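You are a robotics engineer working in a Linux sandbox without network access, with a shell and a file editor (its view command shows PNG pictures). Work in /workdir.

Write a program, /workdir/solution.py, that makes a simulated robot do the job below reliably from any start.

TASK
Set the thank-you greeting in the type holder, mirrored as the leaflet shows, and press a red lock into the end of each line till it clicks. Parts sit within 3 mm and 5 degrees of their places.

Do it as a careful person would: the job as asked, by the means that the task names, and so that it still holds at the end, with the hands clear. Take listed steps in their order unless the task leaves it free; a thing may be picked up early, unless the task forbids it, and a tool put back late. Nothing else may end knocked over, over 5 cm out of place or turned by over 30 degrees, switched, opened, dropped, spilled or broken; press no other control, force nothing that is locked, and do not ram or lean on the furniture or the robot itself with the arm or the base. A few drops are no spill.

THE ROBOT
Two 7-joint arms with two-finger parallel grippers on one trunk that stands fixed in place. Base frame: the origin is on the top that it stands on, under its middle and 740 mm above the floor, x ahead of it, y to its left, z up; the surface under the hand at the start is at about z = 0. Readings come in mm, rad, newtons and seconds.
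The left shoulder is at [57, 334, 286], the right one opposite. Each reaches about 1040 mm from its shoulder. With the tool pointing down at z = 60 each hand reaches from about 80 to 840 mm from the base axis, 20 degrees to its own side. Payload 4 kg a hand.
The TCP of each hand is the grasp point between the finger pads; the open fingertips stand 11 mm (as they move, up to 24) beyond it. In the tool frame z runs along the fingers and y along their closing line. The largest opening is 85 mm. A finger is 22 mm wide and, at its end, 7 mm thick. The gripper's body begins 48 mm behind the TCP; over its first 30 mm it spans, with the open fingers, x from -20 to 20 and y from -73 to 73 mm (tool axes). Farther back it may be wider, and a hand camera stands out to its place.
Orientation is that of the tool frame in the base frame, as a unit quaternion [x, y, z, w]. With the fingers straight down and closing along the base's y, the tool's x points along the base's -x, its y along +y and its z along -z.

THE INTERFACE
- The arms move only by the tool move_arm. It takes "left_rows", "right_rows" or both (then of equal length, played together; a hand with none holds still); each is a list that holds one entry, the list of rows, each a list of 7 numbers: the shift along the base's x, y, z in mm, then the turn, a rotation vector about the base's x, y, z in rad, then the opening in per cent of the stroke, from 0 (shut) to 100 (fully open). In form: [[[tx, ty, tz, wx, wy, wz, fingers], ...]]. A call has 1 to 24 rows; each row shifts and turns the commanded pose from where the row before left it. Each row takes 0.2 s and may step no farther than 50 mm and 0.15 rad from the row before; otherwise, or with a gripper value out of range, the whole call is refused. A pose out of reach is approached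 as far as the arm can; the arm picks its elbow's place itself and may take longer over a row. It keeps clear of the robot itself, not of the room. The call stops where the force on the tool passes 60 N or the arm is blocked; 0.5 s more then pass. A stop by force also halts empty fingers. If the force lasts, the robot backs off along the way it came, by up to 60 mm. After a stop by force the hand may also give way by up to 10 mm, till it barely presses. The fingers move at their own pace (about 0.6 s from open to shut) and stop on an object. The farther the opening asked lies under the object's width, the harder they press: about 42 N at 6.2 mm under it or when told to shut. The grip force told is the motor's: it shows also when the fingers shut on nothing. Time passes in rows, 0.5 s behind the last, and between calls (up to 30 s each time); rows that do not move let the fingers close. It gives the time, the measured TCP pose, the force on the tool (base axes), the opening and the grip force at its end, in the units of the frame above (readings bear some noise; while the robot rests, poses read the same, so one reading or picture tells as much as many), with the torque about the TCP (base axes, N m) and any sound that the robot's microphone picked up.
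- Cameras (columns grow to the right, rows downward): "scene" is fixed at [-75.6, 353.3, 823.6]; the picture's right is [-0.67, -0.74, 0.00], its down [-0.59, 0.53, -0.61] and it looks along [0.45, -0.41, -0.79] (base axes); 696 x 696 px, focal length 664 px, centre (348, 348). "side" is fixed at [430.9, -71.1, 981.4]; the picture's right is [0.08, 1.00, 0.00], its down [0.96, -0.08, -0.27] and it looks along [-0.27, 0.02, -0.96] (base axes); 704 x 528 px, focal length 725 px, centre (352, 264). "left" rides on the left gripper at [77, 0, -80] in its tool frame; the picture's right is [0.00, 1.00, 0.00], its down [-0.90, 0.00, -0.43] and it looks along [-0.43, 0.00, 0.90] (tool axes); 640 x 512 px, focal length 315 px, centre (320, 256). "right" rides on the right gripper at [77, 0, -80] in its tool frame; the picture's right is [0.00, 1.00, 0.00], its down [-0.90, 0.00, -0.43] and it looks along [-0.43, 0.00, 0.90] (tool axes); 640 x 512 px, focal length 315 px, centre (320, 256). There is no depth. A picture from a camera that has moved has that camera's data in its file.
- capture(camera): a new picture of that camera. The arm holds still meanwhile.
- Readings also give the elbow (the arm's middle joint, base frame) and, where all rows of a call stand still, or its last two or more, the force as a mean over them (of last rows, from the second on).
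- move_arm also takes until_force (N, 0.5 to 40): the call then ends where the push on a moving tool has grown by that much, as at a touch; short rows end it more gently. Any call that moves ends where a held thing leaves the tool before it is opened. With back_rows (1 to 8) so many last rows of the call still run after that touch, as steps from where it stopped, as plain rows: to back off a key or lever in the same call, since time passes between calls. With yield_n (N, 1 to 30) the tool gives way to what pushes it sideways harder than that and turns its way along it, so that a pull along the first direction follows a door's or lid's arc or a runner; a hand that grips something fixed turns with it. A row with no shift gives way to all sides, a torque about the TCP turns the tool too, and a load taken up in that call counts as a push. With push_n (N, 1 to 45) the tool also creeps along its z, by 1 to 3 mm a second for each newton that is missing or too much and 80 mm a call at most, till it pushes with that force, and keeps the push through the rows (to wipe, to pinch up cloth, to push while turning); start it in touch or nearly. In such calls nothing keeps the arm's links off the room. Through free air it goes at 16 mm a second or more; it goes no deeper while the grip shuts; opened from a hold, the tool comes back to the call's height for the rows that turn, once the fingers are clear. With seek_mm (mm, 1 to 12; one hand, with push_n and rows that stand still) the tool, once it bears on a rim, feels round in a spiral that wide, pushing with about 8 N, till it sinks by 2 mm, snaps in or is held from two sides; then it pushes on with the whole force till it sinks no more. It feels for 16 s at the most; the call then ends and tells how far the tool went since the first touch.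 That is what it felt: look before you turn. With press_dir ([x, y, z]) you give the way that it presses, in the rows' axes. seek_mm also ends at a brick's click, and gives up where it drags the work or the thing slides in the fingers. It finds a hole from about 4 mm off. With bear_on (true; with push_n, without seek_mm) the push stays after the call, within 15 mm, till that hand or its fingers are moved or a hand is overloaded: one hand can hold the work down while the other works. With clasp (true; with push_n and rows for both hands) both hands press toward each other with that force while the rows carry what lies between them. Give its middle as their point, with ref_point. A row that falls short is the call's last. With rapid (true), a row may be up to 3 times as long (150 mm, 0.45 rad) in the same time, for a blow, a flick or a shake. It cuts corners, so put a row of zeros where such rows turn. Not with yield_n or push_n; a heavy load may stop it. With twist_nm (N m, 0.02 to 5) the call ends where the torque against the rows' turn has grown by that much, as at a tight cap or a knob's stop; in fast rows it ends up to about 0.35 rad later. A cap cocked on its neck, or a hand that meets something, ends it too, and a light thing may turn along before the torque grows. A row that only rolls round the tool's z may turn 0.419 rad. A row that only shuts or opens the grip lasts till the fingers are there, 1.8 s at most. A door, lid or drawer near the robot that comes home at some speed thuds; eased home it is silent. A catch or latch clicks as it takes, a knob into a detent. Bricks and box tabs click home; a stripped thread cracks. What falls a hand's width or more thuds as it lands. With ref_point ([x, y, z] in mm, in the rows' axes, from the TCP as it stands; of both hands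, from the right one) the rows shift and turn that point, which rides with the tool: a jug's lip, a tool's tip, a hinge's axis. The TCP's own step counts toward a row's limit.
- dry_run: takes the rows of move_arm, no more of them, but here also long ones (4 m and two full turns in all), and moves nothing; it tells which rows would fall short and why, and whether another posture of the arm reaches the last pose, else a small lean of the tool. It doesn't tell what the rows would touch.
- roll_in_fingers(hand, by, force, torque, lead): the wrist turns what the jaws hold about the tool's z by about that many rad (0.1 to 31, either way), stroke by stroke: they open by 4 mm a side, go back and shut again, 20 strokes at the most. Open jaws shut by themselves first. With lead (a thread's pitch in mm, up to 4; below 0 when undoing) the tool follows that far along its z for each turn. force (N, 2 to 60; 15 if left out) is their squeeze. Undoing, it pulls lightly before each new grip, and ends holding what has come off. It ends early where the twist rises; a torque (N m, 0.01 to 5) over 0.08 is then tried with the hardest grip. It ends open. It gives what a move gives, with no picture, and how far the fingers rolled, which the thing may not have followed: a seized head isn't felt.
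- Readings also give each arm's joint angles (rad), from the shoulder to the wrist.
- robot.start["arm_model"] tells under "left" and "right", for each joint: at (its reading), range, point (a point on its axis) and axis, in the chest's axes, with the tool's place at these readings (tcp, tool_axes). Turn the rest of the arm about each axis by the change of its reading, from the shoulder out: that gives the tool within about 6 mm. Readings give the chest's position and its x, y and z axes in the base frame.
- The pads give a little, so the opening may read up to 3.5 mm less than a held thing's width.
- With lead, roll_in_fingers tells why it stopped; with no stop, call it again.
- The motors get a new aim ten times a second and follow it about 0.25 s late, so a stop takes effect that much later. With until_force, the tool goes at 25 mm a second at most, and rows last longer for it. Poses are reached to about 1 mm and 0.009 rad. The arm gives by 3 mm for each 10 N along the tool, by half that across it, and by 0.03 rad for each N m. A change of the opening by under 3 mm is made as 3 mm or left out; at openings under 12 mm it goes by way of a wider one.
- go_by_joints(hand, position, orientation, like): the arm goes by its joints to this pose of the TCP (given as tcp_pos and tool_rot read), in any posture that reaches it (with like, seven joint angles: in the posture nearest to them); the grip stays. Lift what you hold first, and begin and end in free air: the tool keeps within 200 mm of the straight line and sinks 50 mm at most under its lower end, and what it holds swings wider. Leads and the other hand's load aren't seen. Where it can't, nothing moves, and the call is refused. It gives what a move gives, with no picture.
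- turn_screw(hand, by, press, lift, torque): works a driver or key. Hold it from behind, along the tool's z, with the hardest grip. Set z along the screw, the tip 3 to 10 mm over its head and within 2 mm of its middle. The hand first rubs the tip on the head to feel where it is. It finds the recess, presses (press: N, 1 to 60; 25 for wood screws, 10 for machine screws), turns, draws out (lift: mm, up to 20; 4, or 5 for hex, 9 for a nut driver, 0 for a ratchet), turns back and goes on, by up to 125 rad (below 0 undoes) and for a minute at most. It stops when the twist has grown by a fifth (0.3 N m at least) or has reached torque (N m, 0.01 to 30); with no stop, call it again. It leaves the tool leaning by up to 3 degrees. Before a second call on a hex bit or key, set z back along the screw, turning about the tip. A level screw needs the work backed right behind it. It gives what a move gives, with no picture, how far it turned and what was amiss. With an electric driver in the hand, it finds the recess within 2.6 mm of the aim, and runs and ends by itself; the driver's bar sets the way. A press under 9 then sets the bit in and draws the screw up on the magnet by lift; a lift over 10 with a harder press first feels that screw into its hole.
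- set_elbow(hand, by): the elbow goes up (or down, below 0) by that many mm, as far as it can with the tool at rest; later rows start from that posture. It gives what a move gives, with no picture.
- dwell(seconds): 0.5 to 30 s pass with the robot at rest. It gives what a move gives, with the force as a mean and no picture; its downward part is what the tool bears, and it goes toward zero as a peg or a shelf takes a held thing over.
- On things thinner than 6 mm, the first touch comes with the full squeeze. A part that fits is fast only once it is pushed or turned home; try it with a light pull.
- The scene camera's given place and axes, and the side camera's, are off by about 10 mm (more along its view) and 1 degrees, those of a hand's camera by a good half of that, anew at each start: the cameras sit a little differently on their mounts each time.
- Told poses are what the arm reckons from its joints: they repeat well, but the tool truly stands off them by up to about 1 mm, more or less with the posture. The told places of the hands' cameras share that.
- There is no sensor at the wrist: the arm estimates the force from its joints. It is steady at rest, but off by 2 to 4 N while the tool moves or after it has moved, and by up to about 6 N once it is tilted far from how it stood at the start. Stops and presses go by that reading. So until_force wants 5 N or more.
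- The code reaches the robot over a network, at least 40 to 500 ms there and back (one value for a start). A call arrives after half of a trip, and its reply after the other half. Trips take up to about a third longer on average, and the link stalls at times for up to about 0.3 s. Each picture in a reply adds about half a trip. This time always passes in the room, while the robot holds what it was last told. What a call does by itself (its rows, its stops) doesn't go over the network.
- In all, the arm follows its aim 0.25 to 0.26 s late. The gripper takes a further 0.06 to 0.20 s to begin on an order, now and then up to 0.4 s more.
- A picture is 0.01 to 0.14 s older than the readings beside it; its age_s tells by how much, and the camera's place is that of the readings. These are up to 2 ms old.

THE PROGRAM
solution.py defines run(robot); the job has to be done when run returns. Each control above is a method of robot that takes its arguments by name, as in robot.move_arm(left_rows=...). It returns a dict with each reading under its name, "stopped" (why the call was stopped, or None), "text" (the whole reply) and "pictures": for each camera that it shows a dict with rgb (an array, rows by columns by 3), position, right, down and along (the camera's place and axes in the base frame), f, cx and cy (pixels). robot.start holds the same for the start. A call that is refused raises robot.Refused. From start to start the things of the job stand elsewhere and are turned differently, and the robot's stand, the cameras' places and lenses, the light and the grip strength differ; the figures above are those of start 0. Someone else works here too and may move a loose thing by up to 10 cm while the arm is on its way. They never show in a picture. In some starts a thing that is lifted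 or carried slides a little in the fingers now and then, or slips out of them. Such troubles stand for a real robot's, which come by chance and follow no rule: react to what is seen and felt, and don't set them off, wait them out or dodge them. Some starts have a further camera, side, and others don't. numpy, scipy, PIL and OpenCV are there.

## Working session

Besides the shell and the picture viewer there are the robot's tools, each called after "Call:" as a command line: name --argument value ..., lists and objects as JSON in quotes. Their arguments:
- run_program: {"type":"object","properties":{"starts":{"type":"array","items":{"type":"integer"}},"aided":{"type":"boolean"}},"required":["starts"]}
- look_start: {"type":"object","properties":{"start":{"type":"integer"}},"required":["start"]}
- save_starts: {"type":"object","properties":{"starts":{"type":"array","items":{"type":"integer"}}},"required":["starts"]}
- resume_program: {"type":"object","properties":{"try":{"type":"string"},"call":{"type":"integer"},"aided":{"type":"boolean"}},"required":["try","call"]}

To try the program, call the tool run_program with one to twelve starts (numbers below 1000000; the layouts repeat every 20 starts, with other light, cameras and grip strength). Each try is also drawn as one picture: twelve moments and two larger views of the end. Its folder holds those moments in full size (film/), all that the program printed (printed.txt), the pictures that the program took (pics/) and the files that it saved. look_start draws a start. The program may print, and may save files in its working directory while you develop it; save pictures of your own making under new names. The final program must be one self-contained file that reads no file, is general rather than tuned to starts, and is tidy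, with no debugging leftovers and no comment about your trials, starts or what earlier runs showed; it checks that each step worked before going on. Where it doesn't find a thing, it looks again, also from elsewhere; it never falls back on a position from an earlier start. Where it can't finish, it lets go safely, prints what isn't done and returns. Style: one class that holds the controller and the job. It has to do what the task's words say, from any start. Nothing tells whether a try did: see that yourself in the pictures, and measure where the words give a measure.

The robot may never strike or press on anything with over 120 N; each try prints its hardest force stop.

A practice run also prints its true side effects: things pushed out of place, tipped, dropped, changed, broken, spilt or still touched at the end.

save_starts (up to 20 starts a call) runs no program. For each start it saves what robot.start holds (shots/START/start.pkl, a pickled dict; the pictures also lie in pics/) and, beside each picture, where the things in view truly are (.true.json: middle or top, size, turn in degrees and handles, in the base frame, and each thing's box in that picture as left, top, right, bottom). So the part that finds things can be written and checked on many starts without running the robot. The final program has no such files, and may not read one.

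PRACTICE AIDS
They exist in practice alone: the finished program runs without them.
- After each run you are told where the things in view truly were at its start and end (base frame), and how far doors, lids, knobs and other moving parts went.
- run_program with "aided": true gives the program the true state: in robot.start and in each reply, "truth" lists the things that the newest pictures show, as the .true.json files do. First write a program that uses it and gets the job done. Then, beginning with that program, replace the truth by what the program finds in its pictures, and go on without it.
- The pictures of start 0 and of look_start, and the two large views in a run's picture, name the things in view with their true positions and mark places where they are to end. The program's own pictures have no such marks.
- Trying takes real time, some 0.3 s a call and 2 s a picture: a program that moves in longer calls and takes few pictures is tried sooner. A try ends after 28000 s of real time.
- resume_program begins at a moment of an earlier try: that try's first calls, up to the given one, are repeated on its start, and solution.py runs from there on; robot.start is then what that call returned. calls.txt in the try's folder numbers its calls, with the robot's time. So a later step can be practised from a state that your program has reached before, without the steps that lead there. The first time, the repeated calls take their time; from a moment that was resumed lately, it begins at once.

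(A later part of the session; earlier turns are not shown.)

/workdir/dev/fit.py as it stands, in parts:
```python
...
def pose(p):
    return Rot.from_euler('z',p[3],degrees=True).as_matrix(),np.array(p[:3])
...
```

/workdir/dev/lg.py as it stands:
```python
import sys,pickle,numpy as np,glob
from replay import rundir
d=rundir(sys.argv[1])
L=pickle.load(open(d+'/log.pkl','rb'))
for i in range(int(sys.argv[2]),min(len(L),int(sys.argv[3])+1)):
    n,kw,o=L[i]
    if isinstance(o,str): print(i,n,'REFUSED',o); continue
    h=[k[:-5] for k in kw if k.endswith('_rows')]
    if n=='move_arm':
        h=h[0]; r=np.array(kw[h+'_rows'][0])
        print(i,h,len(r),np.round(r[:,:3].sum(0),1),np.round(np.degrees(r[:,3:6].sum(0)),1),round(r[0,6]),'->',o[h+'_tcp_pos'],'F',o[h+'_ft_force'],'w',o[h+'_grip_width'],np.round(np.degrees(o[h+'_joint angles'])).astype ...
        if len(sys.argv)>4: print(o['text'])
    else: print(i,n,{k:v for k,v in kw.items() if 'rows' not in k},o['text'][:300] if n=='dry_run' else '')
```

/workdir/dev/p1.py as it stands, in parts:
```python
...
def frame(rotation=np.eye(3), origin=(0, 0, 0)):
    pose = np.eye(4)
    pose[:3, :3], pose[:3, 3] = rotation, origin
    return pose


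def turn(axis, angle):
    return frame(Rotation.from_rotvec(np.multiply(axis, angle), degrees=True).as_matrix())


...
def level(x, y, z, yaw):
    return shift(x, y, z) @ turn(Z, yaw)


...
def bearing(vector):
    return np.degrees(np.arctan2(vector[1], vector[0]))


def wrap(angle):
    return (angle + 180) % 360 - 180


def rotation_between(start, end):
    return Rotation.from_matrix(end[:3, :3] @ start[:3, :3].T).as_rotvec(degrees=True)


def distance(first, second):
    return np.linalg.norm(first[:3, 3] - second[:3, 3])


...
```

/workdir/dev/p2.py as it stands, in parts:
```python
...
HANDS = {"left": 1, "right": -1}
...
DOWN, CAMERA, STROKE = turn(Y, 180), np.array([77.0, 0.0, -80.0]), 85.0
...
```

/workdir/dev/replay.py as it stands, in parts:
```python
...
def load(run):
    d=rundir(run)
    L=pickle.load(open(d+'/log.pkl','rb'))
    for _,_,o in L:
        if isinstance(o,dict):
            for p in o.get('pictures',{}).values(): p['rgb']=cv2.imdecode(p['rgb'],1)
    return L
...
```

```bash
cd /workdir && cat dev/replay.py && python3 - <<'E'
import pickle,numpy as np
np.set_printoptions(suppress=True,precision=2,linewidth=200)
st=pickle.load(open('shots/0/start.pkl','rb'))
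for h in('left','right'):
    m=st['arm_model'][h]
    print(h,{k:v for k,v in m.items() if k!='joints'})
    for j in m.get('joints',[]): print('  ',j)
for s in range(20):
    st=pickle.load(open(f'shots/{s}/start.pkl','rb'))
    print(s,st['chest position'],st['left_tcp_pos'],np.degrees(st['left_joint angles']).round(),st['right_tcp_pos'],np.degrees(st['right_joint angles']).round())
E
```

```text
"""python3 dev/replay.py RUN : runs the present code on the recorded replies until it deviates"""
import sys,pickle,glob,os,cv2,numpy as np
def rundir(run):
    a=str(run).split('.')
    return glob.glob('/workdir/runs/%03d_start%s'%(int(a[0]),a[1] if len(a)>1 else '*'))[0]
def load(run):
    d=rundir(run)
    L=pickle.load(open(d+'/log.pkl','rb'))
    for _,_,o in L:
        if isinstance(o,dict):
            for p in o.get('pictures',{}).values(): p['rgb']=cv2.imdecode(p['rgb'],1)
    return L
class Deviates(BaseException): pass
class Replay:
    class Refused(Exception): pass
    def __init__(s,L,stop=None): s.L=L; s.i=0; s.start=L[0][2]; s.stop=stop
    def __getattr__(s,name):
        def call(**kw):
            s.i+=1
            if s.i>=len(s.L) or s.L[s.i][0]!=name or (s.stop and s.i>s.stop): raise Deviates(s.i,name)
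            o=s.L[s.i][2]
            if isinstance(o,str): raise s.Refused(o)
            return o
        return call
def module():
    g={'__name__':'sol'}
    exec(compile(''.join(open('/workdir/dev/'+f).read() for f in('p1.py','p2.py','tail.py')),'/workdir/solution.py','exec'),g)
    return g
if __name__=='__main__':
    L=load(sys.argv[1]); g=module(); os.chdir('/tmp')
    try: g['run'](Replay(L,int(sys.argv[2]) if len(sys.argv)>2 else None))
    except Deviates as e: print('deviates',e)
left {'at': [-0.65363, 0.58469, -1.24582, 1.65161, 0.56933, 1.32558, 2.45376], 'range': [[-3.05433, 3.05433], [-2.19911, 2.19911], [-3.05433, 3.05433], [0.03491, 2.53073], [-3.05433, 3.05433], [-2.04204, 2.04204], [-3.05433, 3.05433]], 'point': [[60.0, 330.0, -128.3], [56.7, 334.3, 0.0], [145.0, 409.9, 175.5], [234.4, 475.9, 354.2], [387.9, 342.9, 306.9], [467.3, 277.5, 281.2], [467.1, 277.4, 113.7]], 'axis': [[0.0, 0.0, -1.0], [-0.6081, 0.7939, 0.0], [0.4382, 0.3356, 0.8339], [0.4332, 0.734, -0.523], [0.7497, -0.6156, -0.243], [0.6346, 0.7729, -0.0001], [-0.0002, 0.0, -1.0]], 'slides': [False, False, False, False, False, False, False], 'tcp': [467.1, 277.4, -28.3], 'tool_axes': [[-1.0, -0.0004, 0.0002], [-0.0004, 1.0, 0.0], [-0.0002, 0.0, -1.0]]}
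right {'at': [-0.2885, 0.55589, -0.87074, 1.55038, 0.44104, 1.24058, 2.48762], 'range': [[-3.05433, 3.05433], [-2.19911, 2.19911], [-3.05433, 3.05433], [0.03491, 2.53073], [-3.05433, 3.05433], [-2.04204, 2.04204], [-3.05433, 3.05433]], 'point': [[60.0, -330.0, -128.3], [58.5, -335.2, 0.0], [163.1, -372.9, 178.7], [266.7, -399.3, 360.0], [420.7, -274.5, 295.4], [500.3, -213.5, 261.2], [500.5, -213.3, 93.8]], 'axis': [[0.0, 0.0, 1.0], [0.2846, 0.9587, 0.0], [-0.5059, 0.1502, -0.8494], [-0.4395, 0.8025, 0.4036], [-0.7524, -0.5743, 0.3225], [-0.6069, 0.7948, -0.0005], [-0.0018, -0.0008, 1.0]], 'slides': [False, False, False, False, False, False, False], 'tcp': [500.8, -213.2, -48.3], 'tool_axes': [[-1.0, 0.0019, -0.0018], [0.0019, 1.0, 0.0008], [0.0018, 0.0008, -1.0]]}
0 [0.1, -0.0, 285.9] [467.2, 277.4, 257.6] [-37.  34. -71.  95.  33.  76. 141.] [500.8, -213.3, 237.6] [-17.  32. -50.  89.  25.  71. 142.]
1 [-0.1, -0.0, 285.8] [419.6, 344.5, 284.5] [  59.   23.   86.  103.  -24.   76. -148.] [374.8, -28.2, 286.9] [ 40.  19.  -5.  88.   1.  74. 135.]
2 [0.0, 0.1, 285.8] [507.8, 192.9, 280.3] [-15.  33. -54.  81.  27.  80. 140.] [492.9, -229.0, 249.7] [-24.  33. -60.  89.  30.  74. 140.]
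3 [-0.1, -0.1, 285.8] [450.8, 93.0, 282.9] [ 13.  24. -27.  83.  11.  75. 139.] [448.3, -307.7, 285.8] [-48.  40. -90.  95.  40.  86. 135.]
4 [0.0, -0.1, 285.8] [561.8, 277.8, 240.6] [-29.  52. -79.  78.  51.  89. 136.] [499.0, -215.6, 299.2] [-22.  33. -63.  81.  29.  83. 140.]
5 [0.1, -0.0, 285.6] [415.7, 196.2, 331.9] [ -5.  12. -32.  90.   6.  79. 153.] [436.7, -144.0, 279.1] [  0.  21. -36.  91.  13.  73. 142.]
6 [0.1, 0.1, 285.8] [466.3, 279.0, 285.9] [-35.  27. -63.  91.  24.  77. 149.] [435.0, -151.2, 303.3] [ -4.  20. -41.  88.  13.  77. 142.]
7 [0.1, -0.1, 285.8] [444.2, 119.6, 294.1] [  1.  24. -42.  85.  16.  77. 136.] [483.6, -248.2, 311.3] [-32.  34. -74.  84.  33.  87. 138.]
8 [-0.1, -0.1, 285.8] [461.9, 366.8, 261.7] [  40.   23.   63.   98.  -22.   72. -151.] [450.3, -94.6, 303.9] [ 11.  23. -30.  81.  12.  79. 139.]
9 [-0.1, 0.1, 285.8] [489.2, 238.2, 316.5] [-29.  33. -70.  81.  31.  87. 140.] [451.6, -86.7, 248.3] [ 13.  26. -28.  87.  13.  70. 137.]
10 [-0.0, -0.2, 285.7] [435.5, 147.5, 327.9] [  1.  18. -35.  84.  10.  81. 144.] [427.1, -171.1, 339.2] [-12.  18. -48.  85.  13.  82. 144.]
11 [-0.2, -0.1, 285.7] [414.4, 351.3, 345.8] [116. -40.  74.  94.  38.  97. 138.] [452.3, -79.8, 253.6] [ 17.  26. -24.  85.  11.  71. 138.]
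12 [-0.0, 0.0, 285.9] [467.6, 276.8, 298.4] [-37.  30. -70.  89.  28.  81. 145.] [437.2, -142.6, 287.3] [  1.  20. -36.  89.  12.  74. 142.]
13 [-0.1, -0.1, 285.8] [565.6, 427.9, 258.7] [  19.   37.   55.   76.  -30.   81. -145.] [537.2, -81.8, 286.4] [ 13.  36. -29.  65.  17.  83. 141.]
14 [0.1, -0.0, 285.8] [434.7, 149.1, 302.2] [ -5.  21. -43.  88.  14.  77. 140.] [493.1, -230.3, 277.1] [-25.  33. -63.  86.  29.  79. 140.]
15 [0.0, 0.1, 285.8] [446.3, 311.1, 325.2] [-49.  31. -83.  90.  31.  87. 145.] [455.4, -64.1, 266.6] [ 20.  26. -22.  82.  10.  74. 138.]
16 [-0.1, 0.2, 286.0] [420.3, 464.8, 309.0] [  -1.   11.   25.   94.   -5.   75. -154.] [376.2, 8.4, 246.9] [ 45.  24.  -3.  87.   1.  69. 132.]
17 [-0.0, -0.2, 285.8] [481.1, 252.6, 238.9] [-20.  26. -44.  94.  19.  68. 151.] [437.5, -141.2, 287.4] [  1.  21. -36.  89.  12.  74. 142.]
18 [-0.1, -0.1, 285.7] [505.6, 309.1, 284.6] [-39.  41. -78.  85.  39.  86. 142.] [502.7, -207.8, 286.3] [-19.  32. -58.  82.  28.  81. 140.]
19 [-0.2, 0.1, 285.8] [464.5, 566.5, 242.2] [ -15.   25.   23.   87.  -10.   69. -140.] [376.5, 0.2, 318.9] [ 46.  21.  -1.  79.   0.  81. 134.]
```

```bash
cd /workdir && python3 dev/lg.py 9.2 120 130 t | cut -c1-420; python3 dev/lg.py 9.3 158 166 | cut -c1-300; cat runs/009_start*/printed.txt | tail -40 | cut -c1-200
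```

```text
120 right 9 [ 11.9 118.4  -1.7] [ -0.1  -0.1 -66.9] 38 -> [241.9, 117.7, 78.6] F [1.7, -0.6, 1.0] w 32.7 [88, 42, 32, 98, -28, 49, -109] [77.1, -47.9, 598.0] 
time_s: 180.0
left_tcp_pos: [490.6, 399.3, 519.9]
left_tool_rot: [0.936, 0.079, 0.341, -0.032]
left_ft_force: [-0.3, 0.3, 1.7]
left_moment: [-0.33, 0.1, -0.42]
left_grip_width: 85.3
left_finger_force: 0.0
left_joint angles: [-1.374, -0.286, -0.801, 1.545, -0.468, 1.14, 0.405]
left_elbow: [28.9, 209.8, 688.1]
right_tcp_pos: [241.9, 117.7, 78.6]
right_tool_rot: [0.844, -0.536, 0.001, 0.002]
right_ft_force: [1.7, -0.6, 1.0]
right_moment: [0.31, 0.29, 0.17]
right_grip_width: 32.7
right_finger_force: 0.1
right_joint angles: [1.534, 0.728, 0.557, 1.703, -0.483, 0.853, -1.897]
right_elbow: [77.1, -47.9, 598.0]
right joints allow a turn about the tool's z of: [1.396, -6.283]
chest position: [0.0, 0.1, 285.8]
chest axes: [[1.0, 0.0, 0.0], [0.0, 1.0, 0.0], [0.0, 0.0, 1.0]]
121 capture {'camera': 'right'} 
122 right 1 [ -0.1   0.9 -10.5] [ 0.2 -0.   0.2] 38 -> [241.7, 119.1, 68.1] F [1.0, -0.4, 0.0] w 32.7 [87, 43, 31, 98, -28, 47, -108] [79.0, -41.9, 592.1] 
time_s: 181.1
left_tcp_pos: [490.7, 399.3, 519.8]
left_tool_rot: [0.936, 0.079, 0.341, -0.032]
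left_ft_force: [-0.3, 0.4, 1.7]
left_moment: [-0.34, 0.12, -0.42]
left_grip_width: 85.3
left_finger_force: 0.0
left_joint angles: [-1.374, -0.286, -0.801, 1.545, -0.468, 1.14, 0.405]
left_elbow: [28.9, 209.8, 688.1]
right_tcp_pos: [241.7, 119.1, 68.1]
right_tool_rot: [0.845, -0.535, 0.0, 0.001]
right_ft_force: [1.0, -0.4, 0.0]
right_moment: [0.3, 0.08, 0.24]
right_grip_width: 32.7
right_finger_force: 0.0
right_joint angles: [1.525, 0.747, 0.543, 1.709, -0.496, 0.829, -1.885]
right_elbow: [79.0, -41.9, 592.1]
right joints allow a turn about the tool's z of: [1.396, -6.283]
chest position: [0.0, 0.1, 285.8]
chest axes: [[1.0, 0.0, 0.0], [0.0, 1.0, 0.0], [0.0, 0.0, 1.0]]
123 right 6 [  0.1  -0.5 -26. ] [ 0.1 -0.1  0. ] 38 -> [241.6, 118.2, 42.8] F [0.9, -0.3, 1.3] w 32.7 [86, 45, 30, 99, -30, 44, -107] [85.0, -29.8, 580.1] 
time_s: 183.0
left_tcp_pos: [490.7, 399.3, 519.8]
left_tool_rot: [0.936, 0.079, 0.341, -0.032]
left_ft_force: [-0.3, 0.3, 1.7]
left_moment: [-0.33, 0.11, -0.41]
left_grip_width: 85.3
left_finger_force: 0.0
left_joint angles: [-1.374, -0.286, -0.801, 1.545, -0.468, 1.14, 0.405]
left_elbow: [28.9, 209.8, 688.1]
right_tcp_pos: [241.6, 118.2, 42.8]
right_tool_rot: [0.845, -0.535, 0.0, 0.001]
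right_ft_force: [0.9, -0.3, 1.3]
right_moment: [0.15, 0.13, 0.1]
right_grip_width: 32.7
right_finger_force: 0.0
right_joint angles: [1.508, 0.789, 0.515, 1.726, -0.525, 0.77, -1.864]
right_elbow: [85.0, -29.8, 580.1]
right joints allow a turn about the tool's z of: [1.571, -6.283]
chest position: [0.0, 0.1, 285.8]
chest axes: [[1.0, 0.0, 0.0], [0.0, 1.0, 0.0], [0.0, 0.0, 1.0]]
124 right 1 [0. 0. 0.] [0. 0. 0.] 0 -> [241.5, 118.2, 43.1] F [0.8, 0.2, 0.6] w 25.9 [87, 45, 30, 99, -30, 43, -107] [83.1, -31.1, 581.1] 
time_s: 184.1
left_tcp_pos: [490.7, 399.3, 519.8]
left_tool_rot: [0.936, 0.079, 0.341, -0.032]
left_ft_force: [-0.3, 0.3, 1.6]
left_mean force: [-0.35, 0.31, 1.65]
left_moment: [-0.33, 0.11, -0.42]
left_grip_width: 85.3
left_finger_force: 0.1
left_joint angles: [-1.374, -0.286, -0.801, 1.545, -0.468, 1.14, 0.405]
left_elbow: [28.9, 209.8, 688.1]
right_tcp_pos: [241.5, 118.2, 43.1]
right_tool_rot: [0.845, -0.535, 0.002, -0.003]
right_ft_force: [0.8, 0.2, 0.6]
right_mean force: [0.7, 0.26, 0.74]
right_moment: [0.23, 0.17, 0.1]
right_grip_width: 25.9
right_finger_force: 36.4
right_joint angles: [1.513, 0.784, 0.517, 1.735, -0.525, 0.757, -1.864]
right_elbow: [83.1, -31.1, 581.1]
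right joints allow a turn about the tool's z of: [1.571, -6.283]
chest position: [0.0, 0.1, 285.8]
chest axes: [[1.0, 0.0, 0.0], [0.0, 1.0, 0.0], [0.0, 0.0, 1.0]]
125 right 2 [ 0.3  0.4 36. ] [-0.2  0.4  0. ] 0 -> [241.7, 118.6, 78.5] F [1.8, -0.3, -0.9] w 25.9 [87, 41, 31, 98, -28, 48, -108] [79.8, -49.0, 599.0] 
time_s: 185.1
left_tcp_pos: [490.7, 399.3, 519.8]
left_tool_rot: [0.936, 0.079, 0.341, -0.032]
left_ft_force: [-0.3, 0.3, 1.7]
left_moment: [-0.33, 0.11, -0.41]
left_grip_width: 85.3
left_finger_force: 0.1
left_joint angles: [-1.374, -0.286, -0.801, 1.545, -0.468, 1.14, 0.405]
left_elbow: [28.9, 209.8, 688.1]
right_tcp_pos: [241.7, 118.6, 78.5]
right_tool_rot: [0.845, -0.535, -0.003, -0.001]
right_ft_force: [1.8, -0.3, -0.9]
right_moment: [0.22, 0.28, 0.07]
right_grip_width: 25.9
right_finger_force: 36.8
right_joint angles: [1.524, 0.724, 0.545, 1.707, -0.487, 0.845, -1.888]
right_elbow: [79.8, -49.0, 599.0]
right joints allow a turn about the tool's z of: [1.396, -6.283]
chest position: [0.0, 0.1, 285.8]
chest axes: [[1.0, 0.0, 0.0], [0.0, 1.0, 0.0], [0.0, 0.0, 1.0]]
126 right 9 [ -42.1 -120.3    1.7] [-0.1 -0.3 66.8] 0 -> [215.0, 42.1, 79.8] F [0.5, -0.2, 0.4] w 0.0 [81, 32, 19, 114, -17, 37, -72] [101.0, -108.1, 641.0] stopped in row 6 (right hand): the held thing left the tool; the comma
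time_s: 186.9
left_tcp_pos: [490.7, 399.4, 519.8]
left_tool_rot: [0.936, 0.079, 0.341, -0.032]
left_ft_force: [-0.4, 0.3, 1.7]
left_moment: [-0.34, 0.09, -0.42]
left_grip_width: 85.3
left_finger_force: 0.0
left_joint angles: [-1.372, -0.286, -0.801, 1.545, -0.468, 1.14, 0.405]
left_elbow: [28.9, 211.0, 688.0]
right_tcp_pos: [215.0, 42.1, 79.8]
right_tool_rot: [0.982, -0.188, -0.002, -0.001]
right_ft_force: [0.5, -0.2, 0.4]
right_moment: [0.26, 0.07, -0.04]
right_grip_width: 0.0
right_finger_force: 29.6
right_joint angles: [1.412, 0.56, 0.337, 1.981, -0.302, 0.648, -1.258]
right_elbow: [101.0, -108.1, 641.0]
right joints allow a turn about the tool's z of: [2.269, -5.76]
chest position: [0.0, 0.1, 285.8]
chest axes: [[1.0, 0.0, 0.0], [0.0, 1.0, 0.0], [0.0, 0.0, 1.0]]
stopped in row 6 (right hand): the held thing left the tool; the commanded pose is now the measured one
127 right 1 [0.  0.  5.2] [0. 0. 0.] 0 -> [214.7, 41.7, 85.6] F [0.8, -0.8, 0.0] w 0.0 [81, 31, 20, 113, -17, 38, -72] [99.8, -111.9, 643.8] 
time_s: 187.8
left_tcp_pos: [490.7, 399.3, 519.8]
left_tool_rot: [0.936, 0.079, 0.341, -0.032]
left_ft_force: [-0.3, 0.3, 1.7]
left_moment: [-0.33, 0.12, -0.42]
left_grip_width: 85.3
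left_finger_force: 0.1
left_joint angles: [-1.374, -0.286, -0.801, 1.545, -0.468, 1.14, 0.405]
left_elbow: [28.9, 210.1, 687.9]
right_tcp_pos: [214.7, 41.7, 85.6]
right_tool_rot: [0.982, -0.188, -0.002, -0.001]
right_ft_force: [0.8, -0.8, 0.0]
right_moment: [0.26, 0.06, -0.01]
right_grip_width: 0.0
right_finger_force: 29.5
right_joint angles: [1.415, 0.548, 0.342, 1.977, -0.295, 0.663, -1.264]
right_elbow: [99.8, -111.9, 643.8]
right joints allow a turn about the tool's z of: [2.269, -5.76]
chest position: [0.0, 0.1, 285.8]
chest axes: [[1.0, 0.0, 0.0], [0.0, 1.0, 0.0], [0.0, 0.0, 1.0]]
128 dry_run {} every row is in reach
129 right 24 [ 57.3 -74.3   7.7] [  7.2  -3.  179.3] 0 -> [272.8, -32.2, 92.3] F [2.7, 0.4, 0.0] w 0.0 [13, 38, -46, 115, 23, 42, 87] [312.1, -277.1, 618.8] 
time_s: 193.5
left_tcp_pos: [490.6, 399.4, 519.8]
left_tool_rot: [0.936, 0.079, 0.341, -0.032]
left_ft_force: [-0.3, 0.3, 1.7]
left_moment: [-0.34, 0.12, -0.41]
left_grip_width: 85.3
left_finger_force: 0.0
left_joint angles: [-1.372, -0.286, -0.801, 1.545, -0.468, 1.14, 0.405]
left_elbow: [28.9, 210.1, 687.9]
right_tcp_pos: [272.8, -32.2, 92.3]
right_tool_rot: [0.193, 0.976, 0.021, -0.102]
right_ft_force: [2.7, 0.4, 0.0]
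right_moment: [0.04, 0.46, 0.04]
right_grip_width: 0.0
right_finger_force: 29.3
right_joint angles: [0.234, 0.67, -0.799, 2.002, 0.393, 0.731, 1.52]
right_elbow: [312.1, -277.1, 618.8]
right joints allow a turn about the tool's z of: [6.109, -2.269]
chest position: [0.0, 0.1, 285.8]
chest axes: [[1.0, 0.0, 0.0], [0.0, 1.0, 0.0], [0.0, 0.0, 1.0]]
130 right 3 [ 7.2 -9.3  1. ] [ 0.3  1.5 22.4] 0 -> [279.4, -41.7, 93.1] F [-0.1, -0.5, 0.1] w 0.0 [11, 43, -52, 110, 28, 52, 105] [341.9, -284.0, 595.0] 
time_s: 194.8
left_tcp_pos: [490.7, 399.3, 519.9]
left_tool_rot: [0.936, 0.079, 0.341, -0.032]
left_ft_force: [-0.2, 0.3, 1.6]
left_moment: [-0.34, 0.12, -0.42]
left_grip_width: 85.3
left_finger_force: 0.0
left_joint angles: [-1.372, -0.286, -0.801, 1.545, -0.468, 1.14, 0.405]
left_elbow: [28.9, 210.1, 687.9]
right_tcp_pos: [279.4, -41.7, 93.1]
right_tool_rot: [-0.002, 0.993, 0.001, -0.119]
right_ft_force: [-0.1, -0.5, 0.1]
right_moment: [0.27, 0.09, 0.1]
right_grip_width: 0.0
right_finger_force: 29.8
right_joint angles: [0.188, 0.759, -0.901, 1.92, 0.483, 0.899, 1.833]
right_elbow: [341.9, -284.0, 595.0]
right joints allow a turn about the tool's z of: [6.283, -1.92]
chest position: [0.0, 0.1, 285.8]
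chest axes: [[1.0, 0.0, 0.0], [0.0, 1.0, 0.0], [0.0, 0.0, 1.0]]
158 capture {'camera': 'left'} 
159 left 1 [-0.3 -0.5 -9.9] [ 0.2 -0.2 -0.3] 38 -> [295.5, 31.4, 68.6] F [0.6, 1.6, 3.2] w 32.9 [-85, -58, -102, 116, -64, 67, -31] [13.0, -25.0, 507.0] 
160 left 6 [ -0.2   0.1 -26.2] [-0.2  0.2  0.3] 38 -> [294.9, 31.5, 41.9] F [2.2, 0.1, 1.6] w 32.9 [-87, -59, -105, 117, -67, 64, -29] [24.0, -34.1, 494.1] 
161 left 1 [0. 0. 0.] [0. 0. 0.] 0 -> [295.4, 31.6, 42.1] F [1.7, -0.6, 1.8] w 25.9 [-87, -59, -105, 117, -67, 64, -29] [24.0, -34.1, 494.1] 
162 left 2 [-0.1 -0.1 37.3] [ 0.2 -0.3 -0.2] 0 -> [294.5, 31.6, 79.4] F [2.3, -0.2, 0.7] w 25.9 [-84, -56, -101, 116, -62, 67, -32] [10.2, -20.1, 515.2] 
163 left 24 [-162.2 -115.5    0.6] [ 1.00e-01  0.00e+00 -1.91e+02] 0 -> [228.8, -16.1, 79.2] F [0.3, 0.1, 0.1] w 0.0 [-77, -47, -114, 115, -53, 56, 25] [-24.8, 30.0, 569.1] stopped in row 10 (left hand): the held thing left the tool; the comma
164 left 1 [0.  0.  5.8] [0. 0. 0.] 0 -> [228.6, -15.6, 84.9] F [-0.2, -0.5, -1.1] w 0.0 [-76, -46, -114, 115, -52, 56, 24] [-26.9, 33.0, 571.9] 
165 dry_run {} every row is in reach
166 left 20 [-18.4 -99.8  10.4] [  -9.7    3.2 -145.6] 0 -> [210.0, -116.1, 94.9] F [-0.1, -0.1, 0.3] w 0.0 [-102, -42, -153, 93, -34, 62, 145] [104.2, 48.1, 596.2] 
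[341] Trying again: something is in the way under the lock.
[369] Trying again: the hand did not get where it was sent.
[392] Trying again: the hand did not get where it was sent.
[407] Trying again: the hand did not get where it was sent.
[422] Trying again: the hand did not get where it was sent.
[437] Trying again: the hand did not get where it was sent.
[452] Trying again: the hand did not get where it was sent.
[467] Trying again: the hand did not get where it was sent.
[467] Giving up: advance failed 8 times.
[468] Not done: lock, lock.
cpu 35 s, sim 552 s, calls 469
[126] Trying again: the N slipped out of the fingers.
[215] Giving up: no N is to be seen.
[215] Not done: N, K, heart, Y, O, U, heart, border, lock, lock, lock.
cpu 53 s, sim 320 s, calls 216
[163] Trying again: the heart slipped out of the fingers.
[418] Giving up: no heart is to be seen.
[419] Not done: heart, border, lock, lock, lock.
cpu 73 s, sim 698 s, calls 420
[1066] Not done: lock.
cpu 26 s, sim 1163 s, calls 1067
```

```bash
cd /workdir && cat > dev/kin.py <<'E'
import pickle,numpy as np
from scipy.spatial.transform import Rotation as R
np.set_printoptions(suppress=True,precision=2,linewidth=200)
def fk(m,q):
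    T=np.eye(4); pts=[]; ax=[]
    for p,a,q0,qq in zip(m['point'],m['axis'],m['at'],q):
        pts.append(T[:3,:3]@p+T[:3,3]); ax.append(T[:3,:3]@a)
        M=np.eye(4); M[:3,:3]=R.from_rotvec(np.array(a)*(qq-q0)).as_matrix(); M[:3,3]=p-M[:3,:3]@p
        T=T@M
    E=np.eye(4); E[:3,:3]=np.array(m['tool_axes']).T; E[:3,3]=m['tcp']
    E=T@E; E[2,3]+=285.8
    return E,np.array(pts)+(0,0,285.8),np.array(ax)
if __name__=='__main__':
  for s in (0,11):
    st=pickle.load(open(f'/workdir/shots/{s}/start.pkl','rb'))
    for h in('left','right'):
        E,p,a=fk(st['arm_model'][h],np.zeros(7)); print(s,h); print(np.c_[p,a]); print(E[:3])
E
python3 dev/kin.py
```

```text
0 left
[[  60.    330.    157.5     0.      0.     -1.  ]
 [  59.99  335.42  285.8    -0.      1.      0.  ]
 [  59.91  341.74  496.21   -0.     -0.      1.  ]
 [  59.86  335.44  706.55   -0.      1.      0.  ]
 [  59.85  329.04  914.99    0.     -0.      1.  ]
 [  59.78  328.88 1021.02   -0.      1.      0.  ]
 [  59.83  328.68 1188.52   -0.     -0.      1.  ]]
[[  -1.      0.     -0.     59.84]
 [  -0.     -1.     -0.    328.67]
 [  -0.     -0.      1.   1330.52]]
0 right
[[  60.   -330.    157.5     0.      0.      1.  ]
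 [  60.04 -335.41  285.8     0.      1.      0.  ]
 [  60.03 -341.79  496.17   -0.      0.     -1.  ]
 [  60.04 -335.32  706.55    0.      1.     -0.  ]
 [  60.   -328.92  914.93    0.     -0.     -1.  ]
 [  60.02 -328.72 1020.88    0.      1.     -0.  ]
 [  60.03 -328.58 1188.28    0.     -0.     -1.  ]]
[[  -1.      0.     -0.     60.05]
 [  -0.     -1.      0.   -328.55]
 [  -0.      0.      1.   1330.38]]
11 left
[[  60.    330.    157.5     0.      0.     -1.  ]
 [  60.04  335.37  285.8     0.      1.      0.  ]
 [  59.98  341.74  496.26   -0.      0.      1.  ]
 [  59.94  335.32  706.63    0.      1.      0.  ]
 [  59.87  328.91  915.04   -0.     -0.      1.  ]
 [  59.94  328.7  1021.06    0.      1.     -0.  ]
 [  59.98  328.54 1188.46   -0.      0.      1.  ]]
[[  -1.     -0.     -0.     59.99]
 [   0.     -1.      0.    328.54]
 [  -0.      0.      1.   1330.56]]
11 right
[[  60.   -330.    157.5     0.      0.      1.  ]
 [  60.06 -335.34  285.8     0.      1.      0.  ]
 [  59.97 -341.79  496.21   -0.     -0.     -1.  ]
 [  59.98 -335.42  706.54   -0.      1.      0.  ]
 [  59.91 -328.99  915.03    0.     -0.     -1.  ]
 [  59.97 -328.77 1020.92    0.      1.      0.  ]
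 [  59.95 -328.65 1188.32    0.     -0.     -1.  ]]
[[  -1.     -0.     -0.     59.98]
 [   0.     -1.      0.   -328.61]
 [  -0.      0.      1.   1330.42]]
```

```bash
cd /workdir && cp dev/p1.py dev/p1_009.bak && cp dev/p2.py dev/p2_009.bak && cat dev/p1.py > solution.py && cat >> solution.py <<'E'
SH=np.array([60,330,285.8]); U,F,W=420.8,314.4,309.5; HANDS={"left":1,"right":-1}; DOWN=turn(Y,180)
def posture(hand,pose):
    s=HANDS[hand]; arm=pose[:3,3]-W*pose[:3,2]-SH*(1,s,1); d=np.linalg.norm(arm); az=bearing(arm)
    e=np.degrees(np.arccos(np.clip((d*d-U*U-F*F)/(2*U*F),-1,1)))
    sh=np.degrees(np.arccos(arm[2]/d)-np.arccos(np.clip((d*d+U*U-F*F)/(2*U*d),-1,1)))
    L=((turn(Z,az)@turn(Y,sh+e)).T@pose@turn(Z,180))[:3,:3]
    a,b,c=Rotation.from_matrix(L).as_euler("ZYZ",degrees=True)
    if abs(a)>90: a,b,c=wrap(a+180),-b,wrap(c+180)
    return np.array([-s*az,sh,0,e,s*a,b,s*c])
def run(robot):
    st={'t':0,'q':{h:np.degrees(robot.start[h+'_joint angles']) for h in HANDS}}
    def show(name,h,r,goal=None):
        q=np.degrees(r[h+'_joint angles']); T=frame(Rotation.from_quat(r[h+'_tool_rot']).as_matrix(),r[h+'_tcp_pos'])
        print(name,h,'dt %.1f'%(r['time_s']-st['t']),'dq %.0f'%abs(q-st['q'][h]).max(),q.round().astype(int).tolist(),'E',np.round(r[h+'_elbow']).astype(int).tolist(),
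              '' if goal is None else 'like %s err %.1f %.2f'%(posture(h,goal).round().astype(int).tolist(),distance(T,goal),np.linalg.norm(rotation_between(T,goal))),r['stopped'] or '', r['text'].split('chest axes')[-1][53:250])
        st['t']=r['time_s']; st['q'][h]=q
    def go(h,goal):
        try: show('go',h,robot.go_by_joints(hand=h,position=goal[:3,3].tolist(),orientation=Rotation.from_matrix(goal[:3,:3]).as_quat().tolist(),like=np.radians(posture(h,goal)).tolist()),goal)
        except robot.Refused as e: print('refused',h,goal[:3,3],posture(h,goal).round(),e)
    for h in HANDS:
        robot.move_arm(**{h+'_rows':[[[0,0,30,0,0,0,100]]*4]})
        show('elbow',h,robot.set_elbow(hand=h,by=300))
    for h,s in HANDS.items(): go(h,level(580,425*s,490,180+10*s)@DOWN@turn(Y,45))
    h='left'
    go(h,level(300,100,330,180)@DOWN)
    go(h,level(250,0,150,180)@DOWN)
    go(h,level(250,-30,150,180)@DOWN)
    go(h,level(250,-130,150,180)@DOWN)
    go(h,level(250,-130,150,260)@DOWN)
    go(h,level(250,-130,150,0)@DOWN)
    go(h,level(250,-130,150,330)@DOWN)
    go(h,level(141,-95,150,120)@DOWN)
    go(h,level(100,-150,150,120)@DOWN)
    go(h,level(200,0,150,120)@DOWN@turn(Y,60))
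    go(h,level(200,0,150,60)@DOWN@turn(Y,-45))
    go(h,level(200,0,150,0)@DOWN@turn(Y,45))
    go(h,level(250,200,300,120)@DOWN)
    go(h,level(300,300,150,120)@DOWN)
    go(h,level(300,0,150,120)@DOWN)
    r=robot.move_arm(left_rows=[[[0,0,0,0,0,.14,100]]*16]); show('roll',h,r)
    show('elbow',h,robot.set_elbow(hand=h,by=300))
    show('elbow',h,robot.set_elbow(hand=h,by=300))
    go(h,level(300,-300,150,120)@DOWN)
    go(h,level(160,-300,150,120)@DOWN)
    go(h,level(580,425,490,190)@DOWN@turn(Y,45))
E
```

```text
(no output)
```

Call:
run_program --starts '[11]' --aided true

```text
start 11: the program ran to its end; ended at 100 s after 27 calls; force stops 1, the hardest at 73 N; side effects: none; picture: runs/010_start11/film.png
truly, at the start (base frame, mm): type holder middle [248.0, 1.0, 7.0], turned -159.0 degrees; letter t block middle [235.0, 272.0, 18.0], turned -90.0 degrees; letter h block middle [234.0, -158.0, 18.0], turned 146.0 degrees; letter a block middle [278.0, -287.0, 18.0], turned -93.0 degrees; letter n block middle [235.0, 148.0, 18.0], turned -90.0 degrees; letter k block middle [287.0, 272.0, 18.0], turned -90.0 degrees; heart type block middle [287.0, 148.0, 18.0], turned -90.0 degrees; letter y block middle [233.0, -245.0, 18.0], turned -113.0 degrees; letter o block middle [287.0, 210.0, 18.0], turned -90.0 degrees; letter u block middle [214.0, 226.0, 18.0], turned 54.0 degrees; heart type block middle [281.0, -225.0, 18.0], turned -93.0 degrees; wavy border stamp middle [177.0, -220.0, 18.0], turned -93.0 degrees; line lock middle [183.0, 272.0, 16.0], turned -90.0 degrees; line lock middle [171.0, 182.0, 13.0], turned 4.0 degrees; line lock middle [191.0, 130.0, 13.0], turned 140.0 degrees; type holder leaflet middle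 [499.0, -95.0, 133.0], turned -100.0 degrees
truly, at the end (base frame, mm): type holder middle [248.0, 1.0, 7.0], turned -159.0 degrees; letter t block middle [235.0, 272.0, 18.0], turned -90.0 degrees; letter h block middle [234.0, -158.0, 18.0], turned 146.0 degrees; letter a block middle [278.0, -287.0, 18.0], turned -93.0 degrees; letter n block middle [235.0, 148.0, 18.0], turned -90.0 degrees; letter k block middle [287.0, 272.0, 18.0], turned -90.0 degrees; heart type block middle [287.0, 148.0, 18.0], turned -90.0 degrees; letter y block middle [233.0, -245.0, 18.0], turned -113.0 degrees; letter o block middle [287.0, 210.0, 18.0], turned -90.0 degrees; letter u block middle [214.0, 226.0, 18.0], turned 54.0 degrees; heart type block middle [281.0, -225.0, 18.0], turned -93.0 degrees; wavy border stamp middle [177.0, -220.0, 18.0], turned -93.0 degrees; line lock middle [183.0, 272.0, 16.0], turned -90.0 degrees; line lock middle [171.0, 182.0, 13.0], turned 4.0 degrees; line lock middle [191.0, 130.0, 13.0], turned 140.0 degrees; type holder leaflet middle [518.0, -93.0, 133.0], turned -98.0 degrees
 46, -60] E [143, 200, 677] like [60, 21, 0, 112, 0, 46, -60] err 0.7 0.11  
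go left dt 1.0 dq 5 [62, 24, -1, 108, 0, 48, -62] E [147, 181, 669] like [62, 24, 0, 108, 0, 48, -62] err 0.4 0.11  
go left dt 1.6 dq 18 [67, 34, -1, 90, 0, 56, -68] E [157, 115, 634] like [68, 34, 0, 90, 0, 56, -68] err 0.4 0.11  
go left dt 4.8 dq 79 [68, 34, 1, 90, -1, 56, -147] E [152, 113, 635] like [68, 34, 0, 90, 0, 56, -148] err 0.4 0.19  
go left dt 13.8 dq 259 [67, 34, -1, 90, 1, 56, 112] E [159, 116, 634] like [68, 34, 0, 90, 0, 56, 112] err 0.7 0.26  
go left dt 2.2 dq 29 [65, 34, -3, 90, 2, 56, 141] E [163, 117, 634] like [68, 34, 0, 90, 0, 56, 142] err 0.5 0.26  
go left dt 8.8 dq 160 [79, 27, 0, 103, 0, 50, -19] E [103, 144, 661] like [79, 27, 0, 103, 0, 50, -19] err 0.4 0.30  
go left dt 1.2 dq 10 [85, 32, -1, 93, 1, 55, -25] E [87, 106, 641] like [85, 32, 0, 93, 0, 55, -25] err 0.4 0.28  
refused left [200.   0. 150.] [  87.   79.    0.  180.  -31. -132.  -36.] it found no way there; nothing moved
go left dt 3.3 dq 48 [85, 45, -1, 89, 23, 87, 23] E [88, 36, 586] like [87, 44, 0, 90, 23, 86, 23] err 0.5 0.35  
go left dt 7.2 dq 127 [40, 41, -4, 97, -27, 79, 150] E [276, 156, 602] like [43, 41, 0, 97, -29, 80, 153] err 0.0 0.24  
go left dt 7.0 dq 125 [36, -10, 2, 117, 0, 73, 26] E [5, 377, 700] like [34, -10, 0, 117, 0, 73, 26] err 0.2 0.26  
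go left dt 2.6 dq 34 [7, 6, 1, 135, -1, 39, 54] E [105, 330, 704] like [7, 6, 0, 135, 0, 39, 53] err 0.6 0.30  
go left dt 3.1 dq 49 [52, 25, -3, 107, 1, 48, 5] E [172, 196, 669] like [54, 24, 0, 107, 0, 48, 6] err 0.3 0.00  
roll left dt 3.8 dq 110 [76, 26, 31, 109, -17, 50, -105] E [111, 151, 663]   
elbow left dt 1.3 dq 13 [67, 25, 18, 108, -10, 49, -112] E [135, 169, 667]   
elbow left dt 0.9 dq 0 [67, 25, 18, 108, -10, 49, -112] E [135, 169, 667]   
go left dt 6.0 dq 103 [69, 60, -1, 37, 1, 83, -10] E [197, -6, 498] like [69, 59, 0, 38, 0, 83, -9] err 0.4 0.16  
refused left [ 160. -300.  150.] [ 81.  53.   0.  52.  -0.  75. -21.] it found no way there; nothing moved
go left dt 3.0 dq 43 [26, 19, 0, 78, 6, 52, -4] E [184, 276, 684] like [-11, -1, 0, 90, -1, 45, 1] err 355.4 34.78 stopped (left hand): the force on the tool passed its limit at 73 N (the readings are from after the stop); the commanded pose is now the measured one , 1.0]]
stops so far: 1, the hardest at 73 N
stopped (left hand): the force on the tool passed its limit at 73 N (the readings are from after the stop); the commanded pose is now the measured one
```

```bash
cd /workdir && head -12 runs/010_start11/printed.txt | cut -c1-260; tail -5 runs/010_start11/calls.txt | cut -c1-250
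```

```text
elbow left dt 3.4 dq 34 [118, -13, 107, 72, 13, 104, 172] E [114, 401, 697]   
elbow right dt 2.3 dq 21 [17, 23, -25, 67, 10, 92, 140] E [216, -288, 674]   
go left dt 9.4 dq 171 [2, -1, 13, 91, 0, 45, 0] E [55, 336, 707] like [-11, -1, 0, 90, -1, 45, 1] err 1.1 0.20  
go right dt 7.7 dq 139 [-7, -1, 4, 90, -1, 45, 1] E [54, -335, 707] like [-11, -1, 0, 90, -1, 45, 1] err 0.4 0.20  
go left dt 3.1 dq 44 [42, 3, -2, 99, 0, 78, -44] E [82, 318, 706] like [44, 3, 0, 99, 0, 78, -44] err 0.2 0.26  
go left dt 2.3 dq 32 [60, 21, 0, 112, 0, 46, -60] E [143, 200, 677] like [60, 21, 0, 112, 0, 46, -60] err 0.7 0.11  
go left dt 1.0 dq 5 [62, 24, -1, 108, 0, 48, -62] E [147, 181, 669] like [62, 24, 0, 108, 0, 48, -62] err 0.4 0.11  
go left dt 1.6 dq 18 [67, 34, -1, 90, 0, 56, -68] E [157, 115, 634] like [68, 34, 0, 90, 0, 56, -68] err 0.4 0.11  
go left dt 4.8 dq 79 [68, 34, 1, 90, -1, 56, -147] E [152, 113, 635] like [68, 34, 0, 90, 0, 56, -148] err 0.4 0.19  
go left dt 13.8 dq 259 [67, 34, -1, 90, 1, 56, 112] E [159, 116, 634] like [68, 34, 0, 90, 0, 56, 112] err 0.7 0.26  
go left dt 2.2 dq 29 [65, 34, -3, 90, 2, 56, 141] E [163, 117, 634] like [68, 34, 0, 90, 0, 56, 142] err 0.5 0.26  
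go left dt 8.8 dq 160 [79, 27, 0, 103, 0, 50, -19] E [103, 144, 661] like [79, 27, 0, 103, 0, 50, -19] err 0.4 0.30  
21 88.6 s move_arm
22 89.9 s set_elbow
23 90.8 s set_elbow
24 96.8 s go_by_joints
25 99.8 s go_by_joints
```

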